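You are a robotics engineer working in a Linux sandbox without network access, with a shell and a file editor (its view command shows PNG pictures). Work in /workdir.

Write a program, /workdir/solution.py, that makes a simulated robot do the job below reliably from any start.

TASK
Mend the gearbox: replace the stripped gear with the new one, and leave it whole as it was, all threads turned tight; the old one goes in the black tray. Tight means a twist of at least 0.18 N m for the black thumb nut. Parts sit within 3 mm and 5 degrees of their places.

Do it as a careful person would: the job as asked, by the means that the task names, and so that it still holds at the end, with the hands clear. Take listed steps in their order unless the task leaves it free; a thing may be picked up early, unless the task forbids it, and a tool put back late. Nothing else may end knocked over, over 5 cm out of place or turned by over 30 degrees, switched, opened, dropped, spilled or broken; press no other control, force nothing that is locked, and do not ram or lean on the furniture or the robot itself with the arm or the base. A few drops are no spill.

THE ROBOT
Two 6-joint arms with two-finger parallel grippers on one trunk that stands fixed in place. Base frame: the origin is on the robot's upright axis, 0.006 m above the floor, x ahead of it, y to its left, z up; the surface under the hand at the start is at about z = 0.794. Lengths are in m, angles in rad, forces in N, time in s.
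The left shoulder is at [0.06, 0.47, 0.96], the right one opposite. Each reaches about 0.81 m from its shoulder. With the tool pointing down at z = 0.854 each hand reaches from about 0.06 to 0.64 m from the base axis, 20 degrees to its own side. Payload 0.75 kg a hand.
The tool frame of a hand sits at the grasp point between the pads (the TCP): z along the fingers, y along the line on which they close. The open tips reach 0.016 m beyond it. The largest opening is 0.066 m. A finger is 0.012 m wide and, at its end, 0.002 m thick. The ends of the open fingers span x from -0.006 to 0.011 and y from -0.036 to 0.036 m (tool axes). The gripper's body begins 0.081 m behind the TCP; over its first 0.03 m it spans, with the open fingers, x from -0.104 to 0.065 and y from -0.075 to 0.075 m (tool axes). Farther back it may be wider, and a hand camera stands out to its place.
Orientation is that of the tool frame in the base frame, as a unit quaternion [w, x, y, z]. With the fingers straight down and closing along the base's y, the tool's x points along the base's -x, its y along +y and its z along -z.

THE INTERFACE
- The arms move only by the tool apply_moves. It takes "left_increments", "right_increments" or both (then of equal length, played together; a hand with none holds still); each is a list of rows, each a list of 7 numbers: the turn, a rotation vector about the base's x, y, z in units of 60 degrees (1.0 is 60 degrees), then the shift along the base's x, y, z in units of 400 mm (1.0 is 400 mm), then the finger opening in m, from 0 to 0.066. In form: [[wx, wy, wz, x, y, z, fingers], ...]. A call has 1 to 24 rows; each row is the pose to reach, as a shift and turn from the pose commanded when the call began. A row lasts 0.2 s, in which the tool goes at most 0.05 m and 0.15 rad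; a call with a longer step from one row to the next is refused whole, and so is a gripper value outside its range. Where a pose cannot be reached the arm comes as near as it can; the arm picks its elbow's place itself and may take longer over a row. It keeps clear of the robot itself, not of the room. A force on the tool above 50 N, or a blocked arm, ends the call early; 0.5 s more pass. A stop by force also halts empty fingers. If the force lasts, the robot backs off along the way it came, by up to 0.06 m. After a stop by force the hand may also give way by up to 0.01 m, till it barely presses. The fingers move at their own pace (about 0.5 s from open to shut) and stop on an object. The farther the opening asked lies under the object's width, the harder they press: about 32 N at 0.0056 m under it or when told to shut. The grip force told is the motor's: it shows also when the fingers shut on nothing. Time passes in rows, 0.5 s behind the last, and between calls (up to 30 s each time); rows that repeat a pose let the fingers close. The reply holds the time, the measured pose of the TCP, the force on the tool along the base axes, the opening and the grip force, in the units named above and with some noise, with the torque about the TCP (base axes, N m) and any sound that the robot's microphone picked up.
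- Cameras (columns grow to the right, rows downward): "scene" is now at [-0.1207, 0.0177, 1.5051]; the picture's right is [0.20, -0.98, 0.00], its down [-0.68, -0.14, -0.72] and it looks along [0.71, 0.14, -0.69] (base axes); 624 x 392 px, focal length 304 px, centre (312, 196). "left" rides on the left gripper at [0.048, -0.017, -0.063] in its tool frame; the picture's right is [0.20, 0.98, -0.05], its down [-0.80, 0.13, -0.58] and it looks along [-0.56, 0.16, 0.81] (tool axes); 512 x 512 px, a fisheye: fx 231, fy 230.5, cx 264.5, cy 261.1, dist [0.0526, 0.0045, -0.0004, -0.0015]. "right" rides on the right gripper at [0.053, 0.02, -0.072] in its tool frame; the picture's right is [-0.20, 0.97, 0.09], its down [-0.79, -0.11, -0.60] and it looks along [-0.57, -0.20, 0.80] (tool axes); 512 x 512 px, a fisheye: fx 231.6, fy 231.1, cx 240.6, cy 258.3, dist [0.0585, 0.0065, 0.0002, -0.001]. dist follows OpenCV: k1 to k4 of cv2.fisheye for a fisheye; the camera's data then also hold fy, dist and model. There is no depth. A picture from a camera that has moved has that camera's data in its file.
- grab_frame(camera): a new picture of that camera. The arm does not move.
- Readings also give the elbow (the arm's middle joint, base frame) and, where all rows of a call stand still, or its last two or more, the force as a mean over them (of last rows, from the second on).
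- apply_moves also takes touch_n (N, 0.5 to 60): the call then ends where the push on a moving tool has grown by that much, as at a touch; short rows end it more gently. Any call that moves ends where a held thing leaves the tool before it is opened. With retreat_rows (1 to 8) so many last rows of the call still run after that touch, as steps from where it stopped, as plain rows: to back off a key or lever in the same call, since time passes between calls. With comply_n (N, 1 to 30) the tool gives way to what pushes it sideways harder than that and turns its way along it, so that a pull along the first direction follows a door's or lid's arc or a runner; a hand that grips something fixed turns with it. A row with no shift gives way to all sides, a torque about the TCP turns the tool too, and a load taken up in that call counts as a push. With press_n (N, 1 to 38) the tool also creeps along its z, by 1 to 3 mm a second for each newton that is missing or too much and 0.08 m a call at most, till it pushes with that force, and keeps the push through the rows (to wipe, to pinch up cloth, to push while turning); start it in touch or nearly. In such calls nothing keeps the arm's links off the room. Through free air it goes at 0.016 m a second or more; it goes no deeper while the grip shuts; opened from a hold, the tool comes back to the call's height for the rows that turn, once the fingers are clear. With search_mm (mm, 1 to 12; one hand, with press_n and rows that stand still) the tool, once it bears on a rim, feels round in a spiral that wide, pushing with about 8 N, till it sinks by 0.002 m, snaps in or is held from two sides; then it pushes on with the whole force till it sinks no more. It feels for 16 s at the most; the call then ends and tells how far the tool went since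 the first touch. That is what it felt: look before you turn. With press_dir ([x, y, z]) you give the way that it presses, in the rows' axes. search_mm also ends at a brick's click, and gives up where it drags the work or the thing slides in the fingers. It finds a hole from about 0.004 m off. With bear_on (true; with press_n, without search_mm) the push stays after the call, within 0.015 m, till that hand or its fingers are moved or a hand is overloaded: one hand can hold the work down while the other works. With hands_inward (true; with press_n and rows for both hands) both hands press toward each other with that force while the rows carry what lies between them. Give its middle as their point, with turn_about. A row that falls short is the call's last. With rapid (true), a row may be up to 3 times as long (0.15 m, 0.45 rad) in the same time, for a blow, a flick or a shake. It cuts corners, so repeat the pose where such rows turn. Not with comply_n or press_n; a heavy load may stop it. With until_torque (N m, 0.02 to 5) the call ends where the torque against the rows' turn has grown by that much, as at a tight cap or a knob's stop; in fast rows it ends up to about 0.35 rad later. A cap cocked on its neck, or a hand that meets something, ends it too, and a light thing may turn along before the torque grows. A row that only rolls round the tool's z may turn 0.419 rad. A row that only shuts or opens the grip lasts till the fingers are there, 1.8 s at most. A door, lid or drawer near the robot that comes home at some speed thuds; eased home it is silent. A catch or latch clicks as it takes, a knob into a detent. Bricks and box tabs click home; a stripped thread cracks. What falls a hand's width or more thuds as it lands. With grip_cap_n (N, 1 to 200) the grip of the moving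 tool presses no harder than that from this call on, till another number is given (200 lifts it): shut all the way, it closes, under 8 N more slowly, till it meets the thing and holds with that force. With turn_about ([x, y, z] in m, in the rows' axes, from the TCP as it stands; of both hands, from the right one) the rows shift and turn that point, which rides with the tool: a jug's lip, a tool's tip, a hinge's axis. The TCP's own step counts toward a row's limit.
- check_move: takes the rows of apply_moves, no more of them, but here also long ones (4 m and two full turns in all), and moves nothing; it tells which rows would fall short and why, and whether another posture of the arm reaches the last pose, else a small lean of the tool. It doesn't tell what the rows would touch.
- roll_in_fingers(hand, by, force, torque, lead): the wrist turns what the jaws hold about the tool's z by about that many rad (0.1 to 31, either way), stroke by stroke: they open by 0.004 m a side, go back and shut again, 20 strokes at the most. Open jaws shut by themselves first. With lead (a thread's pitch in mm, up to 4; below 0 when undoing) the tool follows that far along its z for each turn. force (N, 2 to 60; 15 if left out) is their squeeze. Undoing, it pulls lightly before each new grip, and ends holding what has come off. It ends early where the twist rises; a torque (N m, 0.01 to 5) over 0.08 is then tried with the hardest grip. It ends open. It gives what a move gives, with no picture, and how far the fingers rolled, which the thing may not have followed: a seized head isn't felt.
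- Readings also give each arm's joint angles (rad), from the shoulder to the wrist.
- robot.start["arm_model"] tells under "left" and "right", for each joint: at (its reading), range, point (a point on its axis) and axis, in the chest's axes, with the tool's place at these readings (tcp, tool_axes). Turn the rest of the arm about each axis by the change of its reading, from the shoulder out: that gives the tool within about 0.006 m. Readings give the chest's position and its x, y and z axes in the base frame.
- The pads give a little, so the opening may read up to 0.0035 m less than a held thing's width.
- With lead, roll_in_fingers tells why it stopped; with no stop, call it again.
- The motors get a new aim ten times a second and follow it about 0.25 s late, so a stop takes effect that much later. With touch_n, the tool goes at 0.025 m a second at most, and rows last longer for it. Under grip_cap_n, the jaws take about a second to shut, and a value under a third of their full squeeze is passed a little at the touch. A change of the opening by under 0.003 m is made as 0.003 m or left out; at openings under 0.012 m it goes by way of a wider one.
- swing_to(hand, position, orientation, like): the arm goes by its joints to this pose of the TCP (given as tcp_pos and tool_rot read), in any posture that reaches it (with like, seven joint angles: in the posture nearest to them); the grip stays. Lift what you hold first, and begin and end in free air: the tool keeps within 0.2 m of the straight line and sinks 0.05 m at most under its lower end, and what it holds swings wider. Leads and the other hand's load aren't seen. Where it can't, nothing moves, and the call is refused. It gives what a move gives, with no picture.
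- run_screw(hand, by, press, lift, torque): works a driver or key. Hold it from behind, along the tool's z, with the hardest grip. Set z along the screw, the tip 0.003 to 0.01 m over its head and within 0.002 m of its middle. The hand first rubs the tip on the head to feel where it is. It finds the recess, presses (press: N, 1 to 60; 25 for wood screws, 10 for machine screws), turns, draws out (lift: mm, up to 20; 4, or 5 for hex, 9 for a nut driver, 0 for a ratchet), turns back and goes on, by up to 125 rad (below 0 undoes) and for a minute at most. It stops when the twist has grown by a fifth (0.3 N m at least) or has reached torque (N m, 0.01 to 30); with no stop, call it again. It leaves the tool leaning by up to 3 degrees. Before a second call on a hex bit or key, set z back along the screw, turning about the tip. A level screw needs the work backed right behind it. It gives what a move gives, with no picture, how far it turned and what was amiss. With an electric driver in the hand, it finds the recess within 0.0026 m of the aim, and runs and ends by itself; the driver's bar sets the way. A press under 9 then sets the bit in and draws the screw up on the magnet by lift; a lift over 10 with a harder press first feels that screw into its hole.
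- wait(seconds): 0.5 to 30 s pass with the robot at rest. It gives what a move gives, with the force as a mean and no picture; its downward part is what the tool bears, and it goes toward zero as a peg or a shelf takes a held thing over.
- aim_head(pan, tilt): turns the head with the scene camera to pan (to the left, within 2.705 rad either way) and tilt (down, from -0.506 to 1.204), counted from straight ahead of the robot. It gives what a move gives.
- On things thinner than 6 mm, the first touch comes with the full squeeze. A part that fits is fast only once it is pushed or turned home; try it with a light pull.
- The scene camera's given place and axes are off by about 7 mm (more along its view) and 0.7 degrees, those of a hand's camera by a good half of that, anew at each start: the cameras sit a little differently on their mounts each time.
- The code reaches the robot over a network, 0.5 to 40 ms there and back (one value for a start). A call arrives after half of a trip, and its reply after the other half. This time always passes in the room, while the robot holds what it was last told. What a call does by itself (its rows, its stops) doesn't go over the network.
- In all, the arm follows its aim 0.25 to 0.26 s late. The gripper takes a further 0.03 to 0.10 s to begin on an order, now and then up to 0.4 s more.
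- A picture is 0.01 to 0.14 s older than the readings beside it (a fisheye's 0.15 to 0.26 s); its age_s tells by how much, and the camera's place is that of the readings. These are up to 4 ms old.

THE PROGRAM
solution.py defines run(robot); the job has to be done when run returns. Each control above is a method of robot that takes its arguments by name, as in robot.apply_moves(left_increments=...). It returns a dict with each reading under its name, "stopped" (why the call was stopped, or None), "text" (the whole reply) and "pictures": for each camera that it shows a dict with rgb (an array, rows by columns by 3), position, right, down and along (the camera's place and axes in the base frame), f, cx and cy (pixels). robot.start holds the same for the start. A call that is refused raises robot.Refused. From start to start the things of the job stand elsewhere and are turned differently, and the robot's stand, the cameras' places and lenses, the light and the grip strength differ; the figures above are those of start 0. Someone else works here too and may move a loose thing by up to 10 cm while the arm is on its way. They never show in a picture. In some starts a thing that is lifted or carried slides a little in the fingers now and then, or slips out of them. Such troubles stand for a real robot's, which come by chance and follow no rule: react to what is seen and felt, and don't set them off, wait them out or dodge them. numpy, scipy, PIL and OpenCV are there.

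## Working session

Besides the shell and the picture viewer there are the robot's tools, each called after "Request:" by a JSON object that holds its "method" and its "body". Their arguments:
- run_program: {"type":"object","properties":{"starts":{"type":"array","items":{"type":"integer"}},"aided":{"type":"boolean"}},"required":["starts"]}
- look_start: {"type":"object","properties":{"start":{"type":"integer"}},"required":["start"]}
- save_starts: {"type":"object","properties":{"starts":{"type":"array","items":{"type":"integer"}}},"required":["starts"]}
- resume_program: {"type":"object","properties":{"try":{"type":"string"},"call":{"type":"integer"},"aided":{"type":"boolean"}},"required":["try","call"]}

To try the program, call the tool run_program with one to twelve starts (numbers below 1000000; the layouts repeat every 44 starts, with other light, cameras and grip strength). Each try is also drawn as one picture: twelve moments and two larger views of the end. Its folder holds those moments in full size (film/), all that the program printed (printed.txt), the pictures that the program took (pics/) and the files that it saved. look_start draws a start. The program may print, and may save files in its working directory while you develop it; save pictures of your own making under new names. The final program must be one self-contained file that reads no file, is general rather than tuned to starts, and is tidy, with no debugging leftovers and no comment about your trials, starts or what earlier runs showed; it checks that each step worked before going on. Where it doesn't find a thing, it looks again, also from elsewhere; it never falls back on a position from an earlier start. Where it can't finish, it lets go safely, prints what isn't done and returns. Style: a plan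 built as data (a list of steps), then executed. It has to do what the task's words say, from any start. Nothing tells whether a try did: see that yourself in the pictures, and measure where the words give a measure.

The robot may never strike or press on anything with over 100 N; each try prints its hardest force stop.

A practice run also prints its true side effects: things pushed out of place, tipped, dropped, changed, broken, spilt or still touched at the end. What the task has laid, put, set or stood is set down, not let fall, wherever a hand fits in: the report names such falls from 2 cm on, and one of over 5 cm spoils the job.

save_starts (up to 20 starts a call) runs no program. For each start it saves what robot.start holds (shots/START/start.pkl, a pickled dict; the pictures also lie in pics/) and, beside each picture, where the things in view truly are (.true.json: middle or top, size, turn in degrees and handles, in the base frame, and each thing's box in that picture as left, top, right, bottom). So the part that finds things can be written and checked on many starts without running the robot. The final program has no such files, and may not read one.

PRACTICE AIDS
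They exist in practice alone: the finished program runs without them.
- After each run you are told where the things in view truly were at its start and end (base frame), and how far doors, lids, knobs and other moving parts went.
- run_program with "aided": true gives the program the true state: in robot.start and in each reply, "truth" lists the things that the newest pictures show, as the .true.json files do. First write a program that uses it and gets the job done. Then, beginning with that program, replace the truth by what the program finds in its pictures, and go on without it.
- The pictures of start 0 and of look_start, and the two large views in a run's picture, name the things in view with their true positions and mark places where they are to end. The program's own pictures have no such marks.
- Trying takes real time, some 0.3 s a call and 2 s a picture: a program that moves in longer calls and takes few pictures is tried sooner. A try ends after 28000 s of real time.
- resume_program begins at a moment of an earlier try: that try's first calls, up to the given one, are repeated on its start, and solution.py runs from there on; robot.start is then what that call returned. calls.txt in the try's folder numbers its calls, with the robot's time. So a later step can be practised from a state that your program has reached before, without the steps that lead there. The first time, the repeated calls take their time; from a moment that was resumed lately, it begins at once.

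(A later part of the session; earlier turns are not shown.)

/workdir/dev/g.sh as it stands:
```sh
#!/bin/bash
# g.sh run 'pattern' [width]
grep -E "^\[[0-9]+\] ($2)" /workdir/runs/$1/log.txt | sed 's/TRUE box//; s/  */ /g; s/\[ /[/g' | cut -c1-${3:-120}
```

Request:
{"method": "run_program", "body": {"starts": [176,177,178,179,180,181,182,183,184,185,186,187]}}

```text
start 176: the program ran to its end; ended at 2012 s after 1655 calls; force stops 0; side effects: none; picture: runs/035_start176/film.png
truly, at the start (base frame, m): gearbox middle [0.46, 0.079, 0.824], turned -105.0 degrees; blue gear middle [0.476, 0.114, 0.817], turned -105.0 degrees; new gear middle [0.475, -0.113, 0.807], turned -91.0 degrees; green gear middle [0.461, 0.06, 0.831], turned -105.0 degrees; orange pusher rod middle [0.437, 0.028, 0.834], turned -105.0 degrees; red gearbox cover middle [0.46, 0.079, 0.843], turned -105.0 degrees; black thumb nut middle [0.459, 0.146, 0.853], turned -105.0 degrees; black thumb nut middle [0.463, 0.017, 0.853], turned 89.0 degrees; stripped gear middle [0.469, 0.087, 0.824], turned -105.0 degrees; black tray top [0.426, 0.271, 0.798], turned -84.0 degrees; white spares tray middle [0.464, -0.128, 0.799], turned -96.0 degrees; black tray middle [0.426, 0.271, 0.806], turned -84.0 degrees; gearbox leaflet middle [0.48, 0.578, 0.927], turned -93.0 degrees
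truly, at the end (base frame, m): gearbox middle [0.439, 0.1, 0.824], turned -102.0 degrees; blue gear middle [0.454, 0.135, 0.817], turned -103.0 degrees; new gear middle [0.448, 0.108, 0.824], turned -31.0 degrees; green gear middle [0.442, 0.081, 0.831], turned -103.0 degrees; orange pusher rod middle [0.419, 0.048, 0.834], turned -102.0 degrees; red gearbox cover middle [0.439, 0.1, 0.843], turned -102.0 degrees; black thumb nut middle [0.435, 0.166, 0.853], turned 120.0 degrees; black thumb nut middle [0.445, 0.037, 0.853], turned 177.0 degrees; stripped gear middle [0.426, 0.274, 0.807], turned -95.0 degrees; black tray top [0.426, 0.271, 0.798], turned -84.0 degrees; gearbox leaflet middle [0.48, 0.578, 0.927], turned -93.0 degrees
truly, parts that move: charge current dial turns from 0 (shut) to 250 (open) degrees: 71.3 at the start, 71.3 to 71.3 on the way, 71.3 at the end; upper feed lip turns from 0 (shut) to 10 (open) degrees: -0 at the start, -0 to -0 on the way, -0 at the end; charger start button slides from 0 (shut) to 2 (open) mm: -0 at the start, -0 to -0 on the way, -0 at the end; magazine follower slides from 0 (shut) to 64 (open) mm: -0 at the start, -0 to -0 on the way, -0 at the end; left flywheel turns from 0 (shut) to 360 (open) degrees: 0 at the start, 0 to 0 on the way, 0 at the end; right flywheel turns from 0 (shut) to 360 (open) degrees: 0 at the start, 0 to 0 on the way, 0 at the end; rev button slides from 0 (shut) to 2 (open) mm: -0 at the start, -0 to -0 on the way, -0 at the end; battery type switch slides from 0 (shut) to 6 (open) mm: 0 at the start, 0 to 0 on the way, 0 at the end
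align the rod: the rod does not sit well
DONE

start 177: the program ran to its end; ended at 1643 s after 1425 calls; force stops 0; side effects: none; picture: runs/035_start177/film.png
truly, at the start (base frame, m): gearbox middle [0.405, 0.046, 0.828], turned -90.0 degrees; blue gear middle [0.411, 0.086, 0.821], turned -90.0 degrees; new gear middle [0.331, 0.193, 0.811], turned -148.0 degrees; green gear middle [0.412, 0.028, 0.836], turned -90.0 degrees; orange pusher rod middle [0.396, -0.011, 0.84], turned -90.0 degrees; red gearbox cover middle [0.405, 0.046, 0.849], turned -90.0 degrees; black thumb nut middle [0.385, 0.113, 0.86], turned 62.0 degrees; black thumb nut middle [0.426, -0.016, 0.86], turned -86.0 degrees; stripped gear middle [0.412, 0.057, 0.829], turned -90.0 degrees; black tray top [0.343, -0.149, 0.801], turned -81.0 degrees; black tray middle [0.343, -0.149, 0.809], turned -81.0 degrees; white spares tray middle [0.35, 0.213, 0.802], turned -71.0 degrees; gearbox leaflet middle [0.359, 0.504, 0.93], turned -87.0 degrees
truly, at the end (base frame, m): gearbox middle [0.389, 0.051, 0.828], turned -87.0 degrees; blue gear middle [0.394, 0.091, 0.821], turned -88.0 degrees; new gear middle [0.395, 0.062, 0.829], turned 4.0 degrees; green gear middle [0.396, 0.033, 0.836], turned -88.0 degrees; orange pusher rod middle [0.383, -0.008, 0.84], turned -87.0 degrees; red gearbox cover middle [0.389, 0.051, 0.849], turned -87.0 degrees; black thumb nut middle [0.367, 0.117, 0.859], turned -46.0 degrees; black thumb nut middle [0.412, -0.01, 0.859], turned -47.0 degrees; stripped gear middle [0.342, -0.149, 0.811], turned -113.0 degrees; black tray top [0.344, -0.148, 0.801], turned -81.0 degrees; gearbox leaflet middle [0.359, 0.504, 0.93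], turned -87.0 degrees
truly, parts that move: charge current dial turns from 0 (shut) to 250 (open) degrees: 183.4 at the start, 183.4 to 183.4 on the way, 183.4 at the end; upper feed lip turns from 0 (shut) to 10 (open) degrees: -0 at the start, -0 to -0 on the way, -0 at the end; charger start button slides from 0 (shut) to 2 (open) mm: -0 at the start, -0 to -0 on the way, -0 at the end; left flywheel turns from 0 (shut) to 360 (open) degrees: 0 at the start, 0 to 0 on the way, 0 at the end; magazine follower slides from 0 (shut) to 68 (open) mm: -0 at the start, -0 to -0 on the way, -0 at the end; rev button slides from 0 (shut) to 2 (open) mm: -0 at the start, -0 to -0 on the way, -0 at the end; right flywheel turns from 0 (shut) to 360 (open) degrees: 0 at the start, 0 to 0 on the way, 0 at the end
put back the rod: the rod does not go into its seat
DONE

start 178: the program ran to its end; ended at 1488 s after 1316 calls; force stops 0; side effects: none; picture: runs/035_start178/film.png
truly, at the start (base frame, m): gearbox middle [0.317, -0.002, 0.827], turned -82.0 degrees; blue gear middle [0.318, 0.034, 0.821], turned -82.0 degrees; new gear middle [0.37, 0.223, 0.811], turned 74.0 degrees; green gear middle [0.325, -0.018, 0.834], turned -82.0 degrees; orange pusher rod middle [0.315, -0.056, 0.837], turned -82.0 degrees; red gearbox cover middle [0.317, -0.002, 0.846], turned -82.0 degrees; black thumb nut middle [0.291, 0.056, 0.855], turned 49.0 degrees; black thumb nut middle [0.343, -0.056, 0.857], turned 162.0 degrees; stripped gear middle [0.321, 0.008, 0.827], turned -82.0 degrees; black tray top [0.435, -0.103, 0.805], turned 50.0 degrees; black tray middle [0.435, -0.103, 0.812], turned 50.0 degrees; white spares tray middle [0.385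, 0.2, 0.804], turned -90.0 degrees; dart magazine middle [0.63, -0.114, 0.812], turned -96.0 degrees; gearbox leaflet middle [0.364, 0.539, 0.932], turned -87.0 degrees; charge current dial middle [0.659, 0.184, 0.834], turned to 226.1 degrees (shut 0.0, open 250.0); yellow pack main plug middle [0.617, 0.349, 0.806], turned 70.0 degrees
truly, at the end (base frame, m): gearbox middle [0.305, -0.021, 0.827], turned -94.0 degrees; blue gear middle [0.313, 0.014, 0.821], turned -93.0 degrees; new gear middle [0.311, -0.012, 0.827], turned -138.0 degrees; green gear middle [0.309, -0.038, 0.834], turned -91.0 degrees; orange pusher rod middle [0.292, -0.072, 0.837], turned -94.0 degrees; red gearbox cover middle [0.304, -0.022, 0.846], turned -94.0 degrees; black thumb nut middle [0.291, 0.041, 0.855], turned 138.0 degrees; black thumb nut middle [0.319, -0.079, 0.855], turned 45.0 degrees; stripped gear middle [0.431, -0.105, 0.813], turned -113.0 degrees; black tray top [0.435, -0.103, 0.805], turned 50.0 degrees; gearbox leaflet middle [0.364, 0.539, 0.932], turned -87.0 degrees
truly, parts that move: charge current dial turns from 0 (shut) to 250 (open) degrees: 226.1 at the start, 226.1 to 226.1 on the way, 226.1 at the end; upper feed lip turns from 0 (shut) to 10 (open) degrees: -0 at the start, -0 to -0 on the way, -0 at the end; left flywheel turns from 0 (shut) to 360 (open) degrees: 0 at the start, 0 to 0 on the way, 0 at the end; magazine follower slides from 0 (shut) to 63 (open) mm: -0 at the start, -0 to -0 on the way, -0 at the end; charger start button slides from 0 (shut) to 2 (open) mm: -0 at the start, -0 to -0 on the way, -0 at the end; right flywheel turns from 0 (shut) to 360 (open) degrees: 0 at the start, 0 to 0 on the way, 0 at the end; rev button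 slides from 0 (shut) to 2 (open) mm: -0 at the start, -0 to -0 on the way, -0 at the end
put back the rod: the rod is not where it was
DONE

start 179: the program ran to its end; ended at 1790 s after 1289 calls; force stops 1, the hardest at 66 N; side effects: none; picture: runs/035_start179/film.png
truly, at the start (base frame, m): gearbox middle [0.476, 0.132, 0.838], turned -62.0 degrees; blue gear middle [0.464, 0.167, 0.832], turned -62.0 degrees; new gear middle [0.511, -0.1, 0.822], turned 13.0 degrees; green gear middle [0.489, 0.12, 0.845], turned -62.0 degrees; orange pusher rod middle [0.493, 0.081, 0.849], turned -62.0 degrees; red gearbox cover middle [0.476, 0.132, 0.857], turned -62.0 degrees; black thumb nut middle [0.432, 0.178, 0.867], turned 11.0 degrees; black thumb nut middle [0.519, 0.09, 0.867], turned 46.0 degrees; stripped gear middle [0.477, 0.143, 0.839], turned -62.0 degrees; black tray top [0.496, 0.321, 0.814], turned -93.0 degrees; white spares tray middle [0.499, -0.085, 0.815], turned -106.0 degrees; black tray middle [0.496, 0.321, 0.821], turned -93.0 degrees; gearbox leaflet middle [0.449, 0.623, 0.943], turned -90.0 degrees; dart magazine middle [0.72, -0.032, 0.824], turned -96.0 degrees; yellow pack main plug middle [0.702, 0.431, 0.817], turned 71.0 degrees; left flywheel middle [0.701, -0.286, 0.858], turned to 0.0 degrees (shut 0.0, open 360.0)
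truly, at the end (base frame, m): gearbox middle [0.435, 0.171, 0.838], turned -57.0 degrees; blue gear middle [0.42, 0.204, 0.832], turned -57.0 degrees; new gear middle [0.435, 0.181, 0.839], turned -13.0 degrees; green gear middle [0.45, 0.159, 0.845], turned 26.0 degrees; orange pusher rod middle [0.36, 0.309, 0.815], turned -48.0 degrees; red gearbox cover middle [0.367, -0.007, 0.812], turned -89.0 degrees; black thumb nut middle [0.37, 0.103, 0.817], turned 106.0 degrees; black thumb nut middle [0.49, 0.22, 0.817], turned -46.0 degrees; stripped gear middle [0.502, 0.322, 0.822], turned -36.0 degrees; black tray top [0.496, 0.321, 0.814], turned -93.0 degrees; gearbox leaflet middle [0.479, 0.663, 0.943], turned -89.0 degrees
truly, parts that move: left flywheel turns from 0 (shut) to 360 (open) degrees: 0 at the start, 0 to 0 on the way, 0 at the end; upper feed lip turns from 0 (shut) to 10 (open) degrees: -0 at the start, -0 to -0 on the way, -0 at the end; magazine follower slides from 0 (shut) to 64 (open) mm: -0 at the start, -0 to -0 on the way, -0 at the end; charge current dial turns from 0 (shut) to 250 (open) degrees: 231.9 at the start, 231.9 to 231.9 on the way, 231.9 at the end; right flywheel turns from 0 (shut) to 360 (open) degrees: 0 at the start, 0 to 0 on the way, 0 at the end; rev button slides from 0 (shut) to 2 (open) mm: -0 at the start, -0 to -0 on the way, -0 at the end; charger start button slides from 0 (shut) to 2 (open) mm: -0 at the start, -0 to -0 on the way, -0 at the end
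put back the rod: the rod does not go into its seat
put back the rod: the rod does not go into its seat
put back the rod: the fingers do not hold the rod
put back the rod: stopped in row 3 (left hand): the force on the tool passed its limit at 66 N (the readings are from after the stop); the commanded pose is now the measured one
put back the rod: stopped in row 1 (left hand): the arm was blocked (hand on something outside); the commanded pose is now the measured one
put back the rod: stopped in row 2 (left hand): the arm was blocked (hand on something outside); the commanded pose is now the measured one
put back the rod: the fingers do not hold the rod
put back the rod: stopped in row 3 (left hand): the arm was blocked (hand on something outside); the commanded pose is now the measured one
FAILED 9 it went wrong 8 times

start 180: the program ran to its end; ended at 1327 s after 1127 calls; force stops 0; side effects: none; picture: runs/035_start180/film.png
truly, at the start (base frame, m): gearbox middle [0.33, 0.029, 0.823], turned -78.0 degrees; blue gear middle [0.328, 0.066, 0.817], turned -78.0 degrees; new gear middle [0.4, 0.247, 0.808], turned -50.0 degrees; green gear middle [0.339, 0.014, 0.83], turned -78.0 degrees; orange pusher rod middle [0.332, -0.024, 0.834], turned -78.0 degrees; red gearbox cover middle [0.33, 0.029, 0.842], turned -78.0 degrees; black thumb nut middle [0.299, 0.085, 0.853], turned 175.0 degrees; black thumb nut middle [0.359, -0.022, 0.853], turned 139.0 degrees; stripped gear middle [0.333, 0.04, 0.824], turned -78.0 degrees; black tray top [0.455, -0.104, 0.801], turned 170.0 degrees; black tray middle [0.455, -0.104, 0.809], turned 170.0 degrees; white spares tray middle [0.387, 0.252, 0.8], turned -78.0 degrees; dart magazine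 middle [0.615, -0.089, 0.809], turned -94.0 degrees; left flywheel middle [0.603, -0.343, 0.843], turned to 0.0 degrees (shut 0.0, open 360.0); charge current dial middle [0.634, 0.21, 0.83], turned to 178.9 degrees (shut 0.0, open 250.0); upper feed lip middle [0.678, -0.094, 0.817], turned to -0.0 degrees (shut 0.0, open 10.0)
truly, at the end (base frame, m): gearbox middle [0.33, 0.029, 0.823], turned -81.0 degrees; blue gear middle [0.33, 0.065, 0.817], turned -78.0 degrees; new gear middle [0.334, 0.039, 0.824], turned 114.0 degrees; green gear middle [0.338, 0.013, 0.83], turned -73.0 degrees; orange pusher rod middle [0.329, -0.025, 0.834], turned -81.0 degrees; red gearbox cover middle [0.33, 0.028, 0.842], turned -81.0 degrees; black thumb nut middle [0.303, 0.086, 0.851], turned -140.0 degrees; black thumb nut middle [0.357, -0.025, 0.851], turned 98.0 degrees; stripped gear middle [0.453, -0.107, 0.81], turned 167.0 degrees; black tray top [0.455, -0.104, 0.801], turned 170.0 degrees; gearbox leaflet middle [0.333, 0.532, 0.928], turned -87.0 degrees; white spares tray middle [0.388, 0.252, 0.8], turned -78.0 degrees
truly, parts that move: left flywheel turns from 0 (shut) to 360 (open) degrees: 0 at the start, 0 to 0 on the way, 0 at the end; charge current dial turns from 0 (shut) to 250 (open) degrees: 178.9 at the start, 178.9 to 178.9 on the way, 178.9 at the end; upper feed lip turns from 0 (shut) to 10 (open) degrees: -0 at the start, -0 to -0 on the way, -0 at the end; charger start button slides from 0 (shut) to 2 (open) mm: -0 at the start, -0 to -0 on the way, -0 at the end; magazine follower slides from 0 (shut) to 65 (open) mm: -0 at the start, -0 to -0 on the way, -0 at the end; right flywheel turns from 0 (shut) to 360 (open) degrees: 0 at the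 start, 0 to 0 on the way, 0 at the end; rev button slides from 0 (shut) to 2 (open) mm: -0 at the start, -0 to -0 on the way, -0 at the end
DONE

start 181: the program ran to its end; ended at 1143 s after 858 calls; force stops 0; side effects: none; picture: runs/035_start181/film.png
truly, at the start (base frame, m): gearbox middle [0.495, 0.148, 0.831], turned -107.0 degrees; blue gear middle [0.512, 0.184, 0.824], turned -107.0 degrees; new gear middle [0.528, 0.288, 0.813], turned 53.0 degrees; green gear middle [0.495, 0.128, 0.838], turned -107.0 degrees; orange pusher rod middle [0.468, 0.095, 0.842], turned -107.0 degrees; red gearbox cover middle [0.495, 0.148, 0.851], turned -107.0 degrees; black thumb nut middle [0.495, 0.218, 0.862], turned -109.0 degrees; black thumb nut middle [0.495, 0.081, 0.862], turned -170.0 degrees; stripped gear middle [0.504, 0.156, 0.831], turned -107.0 degrees; black tray top [0.551, -0.029, 0.805], turned 171.0 degrees; gearbox leaflet middle [0.52, 0.589, 0.932], turned -95.0 degrees; black tray middle [0.551, -0.029, 0.813], turned 171.0 degrees; white spares tray middle [0.515, 0.31, 0.804], turned -93.0 degrees; dart magazine middle [0.734, -0.046, 0.813], turned -100.0 degrees
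truly, at the end (base frame, m): gearbox middle [0.432, 0.159, 0.831], turned -107.0 degrees; blue gear middle [0.45, 0.195, 0.824], turned -108.0 degrees; new gear middle [0.441, 0.167, 0.831], turned -54.0 degrees; green gear middle [0.433, 0.139, 0.838], turned -99.0 degrees; orange pusher rod middle [0.41, -0.007, 0.805], turned -1.0 degrees; red gearbox cover middle [0.445, -0.132, 0.802], turned 150.0 degrees; black thumb nut middle [0.546, 0.208, 0.807], turned 136.0 degrees; black thumb nut middle [0.409, 0.313, 0.807], turned 135.0 degrees; stripped gear middle [0.552, -0.032, 0.814], turned 129.0 degrees; black tray top [0.551, -0.029, 0.805], turned 171.0 degrees; black tray middle [0.551, -0.029, 0.813], turned 171.0 degrees; white spares tray middle [0.516, 0.309, 0.804], turned -93.0 degrees; dart magazine middle [0.734, -0.046, 0.813], turned -100.0 degrees; upper feed lip middle [0.799, -0.057, 0.822], turned to -0.0 degrees (shut 0.0, open 10.0)
truly, parts that move: upper feed lip turns from 0 (shut) to 10 (open) degrees: -0 at the start, -0 to -0 on the way, -0 at the end; charge current dial turns from 0 (shut) to 250 (open) degrees: 218.9 at the start, 218.9 to 218.9 on the way, 218.9 at the end; magazine follower slides from 0 (shut) to 68 (open) mm: -0 at the start, -0 to -0 on the way, -0 at the end; left flywheel turns from 0 (shut) to 360 (open) degrees: 0 at the start, 0 to 0 on the way, 0 at the end; right flywheel turns from 0 (shut) to 360 (open) degrees: 0 at the start, 0 to 0 on the way, 0 at the end; charger start button slides from 0 (shut) to 2 (open) mm: -0 at the start, -0 to -0 on the way, -0 at the end; rev button slides from 0 (shut) to 2 (open) mm: -0 at the start, -0 to -0 on the way, -0 at the end
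take off the cover: stopped in row 9 (left hand): the held thing left the tool; the commanded pose is now the measured one
take out the rod: the fingers do not hold the rod
take out the rod: the fingers do not hold the rod
put back the rod: the rod does not go into its seat
put back the rod: a place is out of reach
put back the rod: a place is out of reach
put back the rod: a place is out of reach
put back the rod: a place is out of reach
put back the rod: a place is out of reach
put back the rod: a place is out of reach
put back the rod: a place is out of reach
FAILED 9 it went wrong 8 times

start 182: the program ran to its end; ended at 1295 s after 1163 calls; force stops 0; side effects: none; picture: runs/035_start182/film.png
truly, at the start (base frame, m): gearbox middle [0.41, 0.192, 0.836], turned -102.0 degrees; blue gear middle [0.424, 0.231, 0.829], turned -102.0 degrees; new gear middle [0.421, 0.355, 0.818], turned 140.0 degrees; green gear middle [0.412, 0.171, 0.844], turned -102.0 degrees; orange pusher rod middle [0.387, 0.135, 0.848], turned -102.0 degrees; red gearbox cover middle [0.41, 0.192, 0.858], turned -102.0 degrees; black thumb nut middle [0.404, 0.264, 0.868], turned -102.0 degrees; black thumb nut middle [0.416, 0.124, 0.87], turned 123.0 degrees; stripped gear middle [0.418, 0.201, 0.836], turned -102.0 degrees; black tray top [0.409, -0.051, 0.808], turned -76.0 degrees; black tray middle [0.409, -0.051, 0.816], turned -76.0 degrees; white spares tray middle [0.424, 0.366, 0.809], turned -84.0 degrees; gearbox leaflet middle [0.367, 0.653, 0.937], turned -86.0 degrees; yellow pack main plug middle [0.636, 0.507, 0.811], turned 74.0 degrees
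truly, at the end (base frame, m): gearbox middle [0.409, 0.186, 0.836], turned -109.0 degrees; blue gear middle [0.428, 0.223, 0.829], turned -109.0 degrees; new gear middle [0.419, 0.194, 0.836], turned 14.0 degrees; green gear middle [0.409, 0.165, 0.844], turned -99.0 degrees; orange pusher rod middle [0.38, 0.132, 0.848], turned -109.0 degrees; red gearbox cover middle [0.409, 0.186, 0.858], turned -109.0 degrees; black thumb nut middle [0.412, 0.258, 0.868], turned -96.0 degrees; black thumb nut middle [0.408, 0.118, 0.868], turned 22.0 degrees; stripped gear middle [0.407, -0.05, 0.818], turned 119.0 degrees; black tray top [0.409, -0.051, 0.808], turned -76.0 degrees; gearbox leaflet middle [0.367, 0.653, 0.937], turned -86.0 degrees; white spares tray middle [0.424, 0.366, 0.809], turned -84.0 degrees
truly, parts that move: upper feed lip turns from 0 (shut) to 10 (open) degrees: -0 at the start, -0 to -0 on the way, -0 at the end; charge current dial turns from 0 (shut) to 250 (open) degrees: 245 at the start, 245 to 245 on the way, 245 at the end; magazine follower slides from 0 (shut) to 62 (open) mm: -0 at the start, -0 to -0 on the way, -0 at the end; charger start button slides from 0 (shut) to 2 (open) mm: -0 at the start, -0 to -0 on the way, -0 at the end; left flywheel turns from 0 (shut) to 360 (open) degrees: 0 at the start, 0 to 0 on the way, 0 at the end; right flywheel turns from 0 (shut) to 360 (open) degrees: 0 at the start, 0 to 0 on the way, 0 at the end; rev button slides from 0 (shut) to 2 (open) mm: -0 at the start, -0 to -0 on the way, -0 at the end
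DONE

start 183: the program ran to its end; ended at 933 s after 701 calls; force stops 0; side effects: none; picture: runs/035_start183/film.png
truly, at the start (base frame, m): gearbox middle [0.459, 0.083, 0.83], turned -75.0 degrees; blue gear middle [0.456, 0.118, 0.824], turned -75.0 degrees; new gear middle [0.553, 0.281, 0.815], turned 89.0 degrees; red gearbox cover middle [0.459, 0.083, 0.848], turned -75.0 degrees; black thumb nut middle [0.427, 0.135, 0.858], turned 83.0 degrees; black thumb nut middle [0.491, 0.034, 0.859], turned 124.0 degrees; stripped gear middle [0.462, 0.093, 0.83], turned -75.0 degrees; black tray top [0.525, -0.14, 0.806], turned -102.0 degrees; black tray middle [0.525, -0.14, 0.814], turned -102.0 degrees; white spares tray middle [0.543, 0.281, 0.807], turned -97.0 degrees
truly, at the end (base frame, m): gearbox middle [0.453, 0.13, 0.83], turned -84.0 degrees; blue gear middle [0.454, 0.166, 0.824], turned -84.0 degrees; new gear middle [0.457, 0.14, 0.83], turned -92.0 degrees; green gear middle [0.46, 0.114, 0.837], turned -37.0 degrees; orange pusher rod middle [0.396, -0.003, 0.808], turned -92.0 degrees; red gearbox cover middle [0.548, 0.13, 0.805], turned -90.0 degrees; black thumb nut middle [0.446, 0.27, 0.809], turned 47.0 degrees; black thumb nut middle [0.449, 0.32, 0.809], turned 81.0 degrees; stripped gear middle [0.521, -0.142, 0.815], turned -71.0 degrees; black tray top [0.525, -0.14, 0.806], turned -102.0 degrees; black tray middle [0.525, -0.14, 0.814], turned -102.0 degrees; white spares tray middle [0.544, 0.281, 0.807], turned -97.0 degrees
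truly, parts that move: upper feed lip turns from 0 (shut) to 10 (open) degrees: -0 at the start, -0 to -0 on the way, -0 at the end; magazine follower slides from 0 (shut) to 63 (open) mm: -0 at the start, -0 to -0 on the way, -0 at the end; charge current dial turns from 0 (shut) to 250 (open) degrees: 90.3 at the start, 90.3 to 90.3 on the way, 90.3 at the end; charger start button slides from 0 (shut) to 2 (open) mm: -0 at the start, -0 to -0 on the way, -0 at the end; left flywheel turns from 0 (shut) to 360 (open) degrees: 0 at the start, 0 to 0 on the way, 0 at the end; right flywheel turns from 0 (shut) to 360 (open) degrees: 0 at the start, 0 to 0 on the way, 0 at the end; rev button slides from 0 (shut) to 2 (open) mm: -0 at the start, -0 to -0 on the way, -0 at the end; battery type switch slides from 0 (shut) to 6 (open) mm: 0 at the start, 0 to 0 on the way, 0 at the end
put back the rod: the gearbox is not where it was
put back the rod: a place is out of reach
put back the rod: a place is out of reach
put back the rod: a place is out of reach
put back the rod: a place is out of reach
put back the rod: a place is out of reach
put back the rod: a place is out of reach
put back the rod: a place is out of reach
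FAILED 9 it went wrong 8 times

start 184: the program ran to its end; ended at 1909 s after 1642 calls; force stops 0; side effects: none; picture: runs/035_start184/film.png
truly, at the start (base frame, m): gearbox middle [0.332, -0.083, 0.832], turned -81.0 degrees; blue gear middle [0.333, -0.046, 0.825], turned -81.0 degrees; new gear middle [0.382, 0.144, 0.816], turned 167.0 degrees; green gear middle [0.34, -0.099, 0.839], turned -81.0 degrees; orange pusher rod middle [0.331, -0.136, 0.842], turned -81.0 degrees; red gearbox cover middle [0.332, -0.083, 0.851], turned -81.0 degrees; black thumb nut middle [0.305, -0.025, 0.86], turned -95.0 degrees; black thumb nut middle [0.359, -0.136, 0.859], turned -81.0 degrees; stripped gear middle [0.337, -0.072, 0.832], turned -81.0 degrees; black tray top [0.458, -0.198, 0.809], turned 173.0 degrees; white spares tray middle [0.371, 0.145, 0.809], turned -86.0 degrees; black tray middle [0.458, -0.198, 0.817], turned 173.0 degrees; dart magazine middle [0.643, -0.231, 0.818], turned -98.0 degrees; gearbox leaflet middle [0.401, 0.441, 0.936], turned -96.0 degrees; charge current dial middle [0.683, 0.066, 0.839], turned to 136.4 degrees (shut 0.0, open 250.0); yellow pack main plug middle [0.646, 0.232, 0.811], turned 68.0 degrees
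truly, at the end (base frame, m): gearbox middle [0.323, -0.088, 0.832], turned -83.0 degrees; blue gear middle [0.324, -0.052, 0.825], turned -83.0 degrees; new gear middle [0.327, -0.078, 0.832], turned 158.0 degrees; green gear middle [0.33, -0.105, 0.839], turned -77.0 degrees; orange pusher rod middle [0.32, -0.142, 0.842], turned -83.0 degrees; red gearbox cover middle [0.323, -0.089, 0.85], turned -84.0 degrees; black thumb nut middle [0.298, -0.03, 0.859], turned -136.0 degrees; black thumb nut middle [0.347, -0.143, 0.859], turned -107.0 degrees; stripped gear middle [0.456, -0.198, 0.818], turned -126.0 degrees; black tray top [0.458, -0.198, 0.809], turned 173.0 degrees; gearbox leaflet middle [0.401, 0.441, 0.936], turned -96.0 degrees
truly, parts that move: charge current dial turns from 0 (shut) to 250 (open) degrees: 136.4 at the start, 136.4 to 136.4 on the way, 136.4 at the end; upper feed lip turns from 0 (shut) to 10 (open) degrees: -0 at the start, -0 to -0 on the way, -0 at the end; left flywheel turns from 0 (shut) to 360 (open) degrees: 0 at the start, 0 to 0 on the way, 0 at the end; charger start button slides from 0 (shut) to 2 (open) mm: -0 at the start, -0 to -0 on the way, -0 at the end; right flywheel turns from 0 (shut) to 360 (open) degrees: 0 at the start, 0 to 0 on the way, 0 at the end; rev button slides from 0 (shut) to 2 (open) mm: -0 at the start, -0 to -0 on the way, -0 at the end; magazine follower slides from 0 (shut) to 68 (open) mm: -0 at the start, -0 to -0 on the way, -0 at the end
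unscrew the first nut: the fingers do not hold the first nut
put back the rod: the rod is not where it was
screw on the second nut: the fingers do not hold the second nut
DONE

start 185: the program ran to its end; ended at 1420 s after 1308 calls; force stops 0; side effects: none; picture: runs/035_start185/film.png
truly, at the start (base frame, m): gearbox middle [0.354, 0.109, 0.825], turned -118.0 degrees; blue gear middle [0.375, 0.138, 0.818], turned -118.0 degrees; new gear middle [0.36, 0.3, 0.809], turned 163.0 degrees; green gear middle [0.351, 0.092, 0.832], turned -118.0 degrees; orange pusher rod middle [0.321, 0.067, 0.835], turned -118.0 degrees; red gearbox cover middle [0.354, 0.109, 0.843], turned -118.0 degrees; black thumb nut middle [0.366, 0.171, 0.854], turned 105.0 degrees; black thumb nut middle [0.343, 0.051, 0.853], turned 72.0 degrees; stripped gear middle [0.363, 0.115, 0.825], turned -118.0 degrees; black tray top [0.317, -0.054, 0.801], turned -95.0 degrees; black tray middle [0.317, -0.054, 0.808], turned -95.0 degrees; white spares tray middle [0.375, 0.286, 0.802], turned -95.0 degrees; yellow pack main plug middle [0.614, 0.411, 0.804], turned 70.0 degrees; gearbox leaflet middle [0.365, 0.645, 0.929], turned -90.0 degrees; marker pen middle [0.54, 0.597, 0.809], turned -79.0 degrees; yellow pack black wire middle [0.665, 0.383, 0.805]
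truly, at the end (base frame, m): gearbox middle [0.342, 0.119, 0.825], turned -117.0 degrees; blue gear middle [0.363, 0.148, 0.818], turned -115.0 degrees; new gear middle [0.351, 0.125, 0.825], turned 76.0 degrees; green gear middle [0.339, 0.101, 0.832], turned -113.0 degrees; orange pusher rod middle [0.309, 0.075, 0.835], turned -117.0 degrees; red gearbox cover middle [0.342, 0.119, 0.843], turned -117.0 degrees; black thumb nut middle [0.353, 0.181, 0.852], turned 19.0 degrees; black thumb nut middle [0.332, 0.061, 0.852], turned 8.0 degrees; stripped gear middle [0.316, -0.049, 0.809], turned -67.0 degrees; black tray top [0.317, -0.054, 0.801], turned -95.0 degrees; gearbox leaflet middle [0.365, 0.645, 0.929], turned -90.0 degrees; white spares tray middle [0.375, 0.286, 0.802], turned -95.0 degrees
truly, parts that move: upper feed lip turns from 0 (shut) to 10 (open) degrees: -0 at the start, -0 to -0 on the way, -0 at the end; charge current dial turns from 0 (shut) to 250 (open) degrees: 141.7 at the start, 141.7 to 141.7 on the way, 141.7 at the end; magazine follower slides from 0 (shut) to 65 (open) mm: -0 at the start, -0 to -0 on the way, -0 at the end; charger start button slides from 0 (shut) to 2 (open) mm: -0 at the start, -0 to -0 on the way, -0 at the end; left flywheel turns from 0 (shut) to 360 (open) degrees: 0 at the start, 0 to 0 on the way, 0 at the end; right flywheel turns from 0 (shut) to 360 (open) degrees: 0 at the start, 0 to 0 on the way, 0 at the end
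DONE

start 186: the program ran to its end; ended at 2336 s after 1868 calls; force stops 0; side effects: none; picture: runs/035_start186/film.png
truly, at the start (base frame, m): gearbox middle [0.431, -0.034, 0.825], turned -148.0 degrees; blue gear middle [0.464, -0.021, 0.819], turned -148.0 degrees; new gear middle [0.456, 0.2, 0.81], turned 109.0 degrees; green gear middle [0.42, -0.048, 0.832], turned -148.0 degrees; orange pusher rod middle [0.383, -0.054, 0.835], turned -148.0 degrees; red gearbox cover middle [0.431, -0.034, 0.843], turned -148.0 degrees; black thumb nut middle [0.472, 0.012, 0.853], turned 18.0 degrees; black thumb nut middle [0.393, -0.079, 0.853], turned 20.0 degrees; stripped gear middle [0.442, -0.034, 0.825], turned -148.0 degrees; black tray top [0.419, -0.279, 0.801], turned -110.0 degrees; white spares tray middle [0.46, 0.181, 0.803], turned -111.0 degrees; black tray middle [0.419, -0.279, 0.809], turned -110.0 degrees; dart magazine middle [0.671, -0.217, 0.812], turned -101.0 degrees; gearbox leaflet middle [0.464, 0.473, 0.93], turned -98.0 degrees; charge current dial middle [0.724, 0.078, 0.833], turned to 3.1 degrees (shut 0.0, open 250.0); left flywheel middle [0.63, -0.468, 0.846], turned to 0.0 degrees (shut 0.0, open 360.0)
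truly, at the end (base frame, m): gearbox middle [0.413, -0.051, 0.825], turned -147.0 degrees; blue gear middle [0.445, -0.037, 0.819], turned -145.0 degrees; new gear middle [0.423, -0.051, 0.825], turned 42.0 degrees; orange pusher rod middle [0.365, -0.071, 0.835], turned -148.0 degrees; red gearbox cover middle [0.412, -0.051, 0.843], turned -147.0 degrees; black thumb nut middle [0.453, -0.004, 0.852], turned 160.0 degrees; black thumb nut middle [0.375, -0.095, 0.852], turned 143.0 degrees; stripped gear middle [0.414, -0.28, 0.81], turned -155.0 degrees; black tray top [0.419, -0.279, 0.801], turned -110.0 degrees; gearbox leaflet middle [0.464, 0.473, 0.93], turned -98.0 degrees; black tray middle [0.419, -0.279, 0.809], turned -110.0 degrees
truly, parts that move: charge current dial turns from 0 (shut) to 250 (open) degrees: 3.1 at the start, 3.1 to 3.1 on the way, 3.1 at the end; left flywheel turns from 0 (shut) to 360 (open) degrees: 0 at the start, 0 to 0 on the way, 0 at the end; upper feed lip turns from 0 (shut) to 10 (open) degrees: -0 at the start, -0 to -0 on the way, -0 at the end; charger start button slides from 0 (shut) to 2 (open) mm: -0 at the start, -0 to -0 on the way, -0 at the end; magazine follower slides from 0 (shut) to 66 (open) mm: -0 at the start, -0 to -0 on the way, -0 at the end; right flywheel turns from 0 (shut) to 360 (open) degrees: 0 at the start, 0 to 0 on the way, 0 at the end; rev button slides from 0 (shut) to 2 (open) mm: -0 at the start, -0 to -0 on the way, -0 at the end
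take out the rod: the fingers do not hold the rod
take out the rod: stopped in row 3 (right hand): the held thing left the tool; the commanded pose is now the measured one
take out the rod: the fingers do not hold the rod
take out the rod: the fingers do not hold the rod
take out the rod: a place is out of reach
put in the new gear: a place is out of reach
put in the new gear: the new gear does not go into its seat
DONE

start 187: the program ran to its end; ended at 1312 s after 1188 calls; force stops 0; side effects: none; picture: runs/035_start187/film.png
truly, at the start (base frame, m): gearbox middle [0.425, 0.081, 0.825], turned -99.0 degrees; new gear middle [0.43, -0.14, 0.809], turned -85.0 degrees; green gear middle [0.428, 0.063, 0.832], turned -99.0 degrees; orange pusher rod middle [0.408, 0.03, 0.836], turned -99.0 degrees; red gearbox cover middle [0.425, 0.081, 0.844], turned -99.0 degrees; black thumb nut middle [0.416, 0.146, 0.854], turned 149.0 degrees; black thumb nut middle [0.434, 0.021, 0.855], turned 169.0 degrees; stripped gear middle [0.432, 0.09, 0.825], turned -99.0 degrees; black tray top [0.346, 0.288, 0.8], turned -83.0 degrees; black tray middle [0.346, 0.288, 0.808], turned -83.0 degrees; white spares tray middle [0.415, -0.153, 0.801], turned -91.0 degrees; yellow pack main plug middle [0.61, 0.403, 0.803], turned 74.0 degrees; charge current dial middle [0.665, 0.242, 0.831], turned to 101.6 degrees (shut 0.0, open 250.0); yellow pack black wire middle [0.663, 0.379, 0.805]; yellow pack red wire middle [0.666, 0.382, 0.805]; balance charger middle [0.683, 0.242, 0.813], turned -90.0 degrees
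truly, at the end (base frame, m): gearbox middle [0.409, 0.098, 0.825], turned -98.0 degrees; blue gear middle [0.42, 0.134, 0.819], turned -98.0 degrees; new gear middle [0.416, 0.107, 0.825], turned -54.0 degrees; green gear middle [0.412, 0.081, 0.832], turned -157.0 degrees; orange pusher rod middle [0.391, 0.047, 0.836], turned -98.0 degrees; red gearbox cover middle [0.408, 0.099, 0.844], turned -98.0 degrees; black thumb nut middle [0.4, 0.163, 0.854], turned 164.0 degrees; black thumb nut middle [0.419, 0.038, 0.854], turned -110.0 degrees; stripped gear middle [0.34, 0.293, 0.809], turned -25.0 degrees; black tray top [0.346, 0.288, 0.8], turned -83.0 degrees; gearbox leaflet middle [0.347, 0.637, 0.929], turned -88.0 degrees; black tray middle [0.346, 0.288, 0.808], turned -83.0 degrees
truly, parts that move: charge current dial turns from 0 (shut) to 250 (open) degrees: 101.6 at the start, 101.6 to 101.6 on the way, 101.6 at the end; charger start button slides from 0 (shut) to 2 (open) mm: -0 at the start, -0 to -0 on the way, -0 at the end; upper feed lip turns from 0 (shut) to 10 (open) degrees: -0 at the start, -0 to -0 on the way, -0 at the end; magazine follower slides from 0 (shut) to 66 (open) mm: -0 at the start, -0 to -0 on the way, -0 at the end; left flywheel turns from 0 (shut) to 360 (open) degrees: 0 at the start, 0 to 0 on the way, 0 at the end; right flywheel turns from 0 (shut) to 360 (open) degrees: 0 at the start, 0 to 0 on the way, 0 at the end; rev button slides from 0 (shut) to 2 (open) mm: -0 at the start, -0 to -0 on the way, -0 at the end
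DONE
```

```bash
cd /workdir; dev/g.sh 035_start179 'CHECK|MISHAP|choice|relay|booked|retrieve|letgo|blocked' 150
```

```text
[51] CHECKPOINT 1 call 51 t 86.0 cpu 9
[77] booked cover left 2.4 [370.5 -15. 811.4]
[77] booked first nut left 2.2 [358. 110. 811.4]
[77] booked second nut left 3.9 [495.5 222.5 811.4]
[77] booked rod left 6.1 [545.5 185. 811.4]
[77] booked green gear left 6.5 [370.5 297.5 811.4]
[181] CHECKPOINT 2 call 181 t 249.0 cpu 16
[181] booked cover left 2.8 [368. -14.2 809.1]
[181] booked second nut left 3.7 [493. 210.8 809.1]
[181] booked rod left 4.6 [543. 198.3 809.1]
[181] booked green gear left 6.5 [393. 310.8 809.1]
[286] CHECKPOINT 3 call 286 t 392.8 cpu 21
[286] choice cover left 3.1 [0. -0.1 0. ] [365.1 -22.9 808.5]
[317] CHECKPOINT 4 call 317 t 426.9 cpu 22
[317] choice rod left 4.43 [0. 0. 0.] [539.8 188.9 808.2]
[349] CHECKPOINT 5 call 349 t 461.2 cpu 24
[349] choice green gear left 6.59 [0. 0. 0.] [376.9 314.9 808.1]
[379] CHECKPOINT 6 call 379 t 493.4 cpu 25
[379] choice stripped gear left 2.22 [0. 0.1 0. ] [495. 320.1 815.7]
[420] CHECKPOINT 7 call 420 t 544.4 cpu 27
[420] choice new gear left 151.76 [0. -0.5 0. ] [422. 181.8 828.5]
[420] relay new gear right 7.16 [0. -0.3 0. ] [439.4 13.1 808.4]
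[455] choice new gear left 4.48 [0. -0.2 0. ] [423. 182.2 828.4]
[506] CHECKPOINT 8 call 506 t 644.9 cpu 29
[506] choice green gear left 7.26 [0. 0. 0.] [436.3 160. 833.8]
[556] CHECKPOINT 9 call 556 t 692.2 cpu 31
[556] choice rod left 3.62 [0. 0. 0.] [439.8 122.9 840.8]
[648] MISHAP the rod does not go into its seat
[649] letgo rod 0.0086 False [448.6 120.3 857.8]
[699] choice rod left 8.25 [0. -0.3 0. ] [448. 119.9 841.5]
[792] MISHAP the rod does not go into its seat
[793] letgo rod 0.0086 False [447.8 119.1 859.6]
[840] retrieve rod -1.57 left 31.86 [np.float64(0.1), np.float64(0.92)] [538.2 23.9 812.6]
[893] retrieve rod -1.57 left 82.41 [np.float64(0.3), np.float64(0.95)] [538.4 23.1 812.4]
[908] MISHAP the fingers do not hold the rod
[909] letgo rod 0.0 False [519.5 25.1 815.8]
[939] retrieve rod 1.57 left 92.17 [np.float64(0.29), np.float64(0.95)] [375.9 310.8 812.5]
[969] MISHAP stopped in row 3 (left hand): the force on the tool passed its limit at 66 N (the readings are from after the stop); the commanded pose i
[1006] retrieve rod -1.57 left 30.4 [np.float64(0.1), np.float64(0.92)] [538.2 23.3 812.1]
[1064] retrieve rod 1.57 left 131.0 [np.float64(0.4), np.float64(0.98)] [363.9 323.8 812.2]
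[1104] MISHAP stopped in row 1 (left hand): the arm was blocked (hand on something outside); the commanded pose is now the measured one
[1105] letgo rod 0.0094 False [357.5 302.3 818. ]
[1109] MISHAP stopped in row 2 (left hand): the arm was blocked (hand on something outside); the commanded pose is now the measured one
[1146] retrieve rod -1.57 left 31.33 [np.float64(0.1), np.float64(0.92)] [538.5 23.4 811.8]
[1200] retrieve rod 1.57 left 130.36 [np.float64(0.39), np.float64(0.98)] [363.8 323.7 812.1]
[1213] MISHAP the fingers do not hold the rod
[1214] letgo rod 0.0 False [545.5 26.3 815.4]
[1245] retrieve rod 1.57 left 130.0 [np.float64(0.4), np.float64(0.98)] [363.4 323.5 812.1]
[1276] blocked
[1285] MISHAP stopped in row 3 (left hand): the arm was blocked (hand on something outside); the commanded pose is now the measured one
```

```bash
cd /workdir && cat dev/show.py | head -40; cat src/d_models.py
```

```text
"""show.py run n1 n2 [run2 n3 ...] [z=crop size] [raw]: pictures with the fitted points"""
from lib import *
crop=([int(a[2:]) for a in sys.argv if a.startswith('z=')]+[512])[0];ims=[];ns=[]
for arg in sys.argv[1:]:
    if '_start' in arg: run=arg;F=list(stream(f'/workdir/runs/{run}/fits.pkl'))
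    if not arg.isdigit():continue
    N=[m for m,k,a,r in stream(f'/workdir/runs/{run}/calls.pkl') if k=='grab_frame'];n=min(N,key=lambda m:abs(m-int(arg)));ns.append(run[9:]+':'+str(n))
    last={tuple(a):p for m,a,p,*_ in sorted((f for f in F if f[0]==n),key=lambda f:f[2][:,2].sum())};pts=[];c=np.array([256,256])
    for a,p in last.items():
        if 'raw' not in sys.argv:pts+=[(p[p[:,2]>0,:2],(0,255,0) if a[0]=='box' else (0,255,255)),(p[p[:,2]==0,:2],(255,0,255))]
        if a[0]=='part' and len(p):c=p[:,:2].mean(0)
    rgb=picture(run,n)['rgb']
    if rgb.shape[0]!=512:rgb=np.pad(rgb,((0,120),(0,0),(0,0)))[:,56:568]
    c=np.clip(c.astype(int),crop//2,512-crop//2);ims.append(zoom(rgb,(*(c-crop//2),*(c+crop//2)),400/crop,1 if 'lin' in sys.argv else .75,0,pts))
mont(ims,min(4,len(ims)),labels=ns)
# ---------------------------------------------------------------- models (mm)

def finger(side, paint):
    """One finger, in tool axes, with its pad at y = 0."""
    blade = [(8.7, 0, 16), (-1, 0, 16), (8.7, 2.15, 16), (-1, 2, 16),
             (17.9, 21.6, -29.2), (21, 1.5, -29.2), (-17.2, 4.4, -29.2), (-15, 20, -29.2)]
    knuckle = [(x, y, z) for x, z in ((-17, -29), (18, -29), (27, -37), (30, -44), (26, -66), (-30, -66))
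               for y in (4.5, 25)]
    flip = np.array([1, side, 1])
    return [Solid(blade * flip, paint), Solid(knuckle * flip)]


FINGERS = {side: finger(side, "black") for side in (1, -1)}


def fingers(mount, opening):
    """Both fingers as things in the axes of the hand's camera."""
    return [(FINGERS[side], inv(mount) @ frame(None, (0, side * opening / 2, 0))) for side in (1, -1)]


def mark(radius, z, paint):
    """A round face or bore, which hides nothing."""
    return disc(0, 0, radius, z - 0.01, z, paint, False)


def gear(pinion, paint):
    """A wheel under a pinion."""
    return [disc(0, 0, 20.4, 0, 6, paint), disc(0, 0, pinion + 0.4, 6, 18, paint), mark(19.6, 6, "toothed"),
            mark(pinion - 0.4, 18, "toothed"), mark(2.05, 18, "hole"), mark(2.05, 0, "hole")]


def bar(x0, x1, paint):
    """A length of the rod, whose long edges are rounded."""
    section = [(4.1, 0), (4.9, 0.9), (4.9, 9.9), (4.1, 10.8)]
    return Solid([(x, side * y, z) for x in (x0, x1) for side in (1, -1) for y, z in section], paint)


def tray(height, paint):
    return [box(-48.2, 48.2, -48.2, 48.2, 0, height, paint)]


STUDS = [(-64, -19), (60, 19)]
SHAFTS = [(-38, 6), (-10, 6), (18, 6)]
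BODY = [box(-89.5, 89.5, -41.5, 41.5, 9.29, 9.3, "grey"), box(-76.2, 76.2, -29.1, 29.1, 10.8, 13, "dark"),
        disc(66, -24, 4, 13, 47, "dark"), disc(-68, 23, 4, 13, 47, "dark"),
        box(-73, -55, -5, 17, 13, 45), box(41, 71, -17.3, -1.2, 13, 35),
        box(41, 71, -17.3, -15.3, 35, 39), box(41, 71, -3.2, -1.2, 35, 39),
        disc(-38, 6, 20.3, 14, 20, "blue"), disc(-38, 6, 8.3, 20, 32, "blue"),
        *[disc(x, y, 7, 13, 47, "dark") for x, y in STUDS], *[disc(x, y, 2.6, 47, 59) for x, y in STUDS],
        *[disc(x, y, 3.3, 13, 47.5) for x, y in SHAFTS[1:]]]
COVER = [box(-76, -34, -29, 29, 2.2, 5, "red"), box(13.6, 76, -29, 29, 2.2, 5, "red"),
         box(-34, 13.6, -29, -15.8, 2.2, 5, "red"), box(-34, 13.6, 15.8, 29, 2.2, 5, "red")]
NUT = [disc(0, 0, 12.5, 4.7, 14, "black"), disc(0, 0, 7, 0, 4.7, "black"), mark(3.1, 14, "black"), mark(3.1, 0, "black")]
ROD = [bar(-46.3, 40, "orange"), bar(40, 46.3, "black"), box(-46.3, -10, 4, 5.35, 0.8, 9.9, "orange")]
BLACK_TRAY, WHITE_TRAY = tray(23, "charcoal"), tray(10, "white")
```

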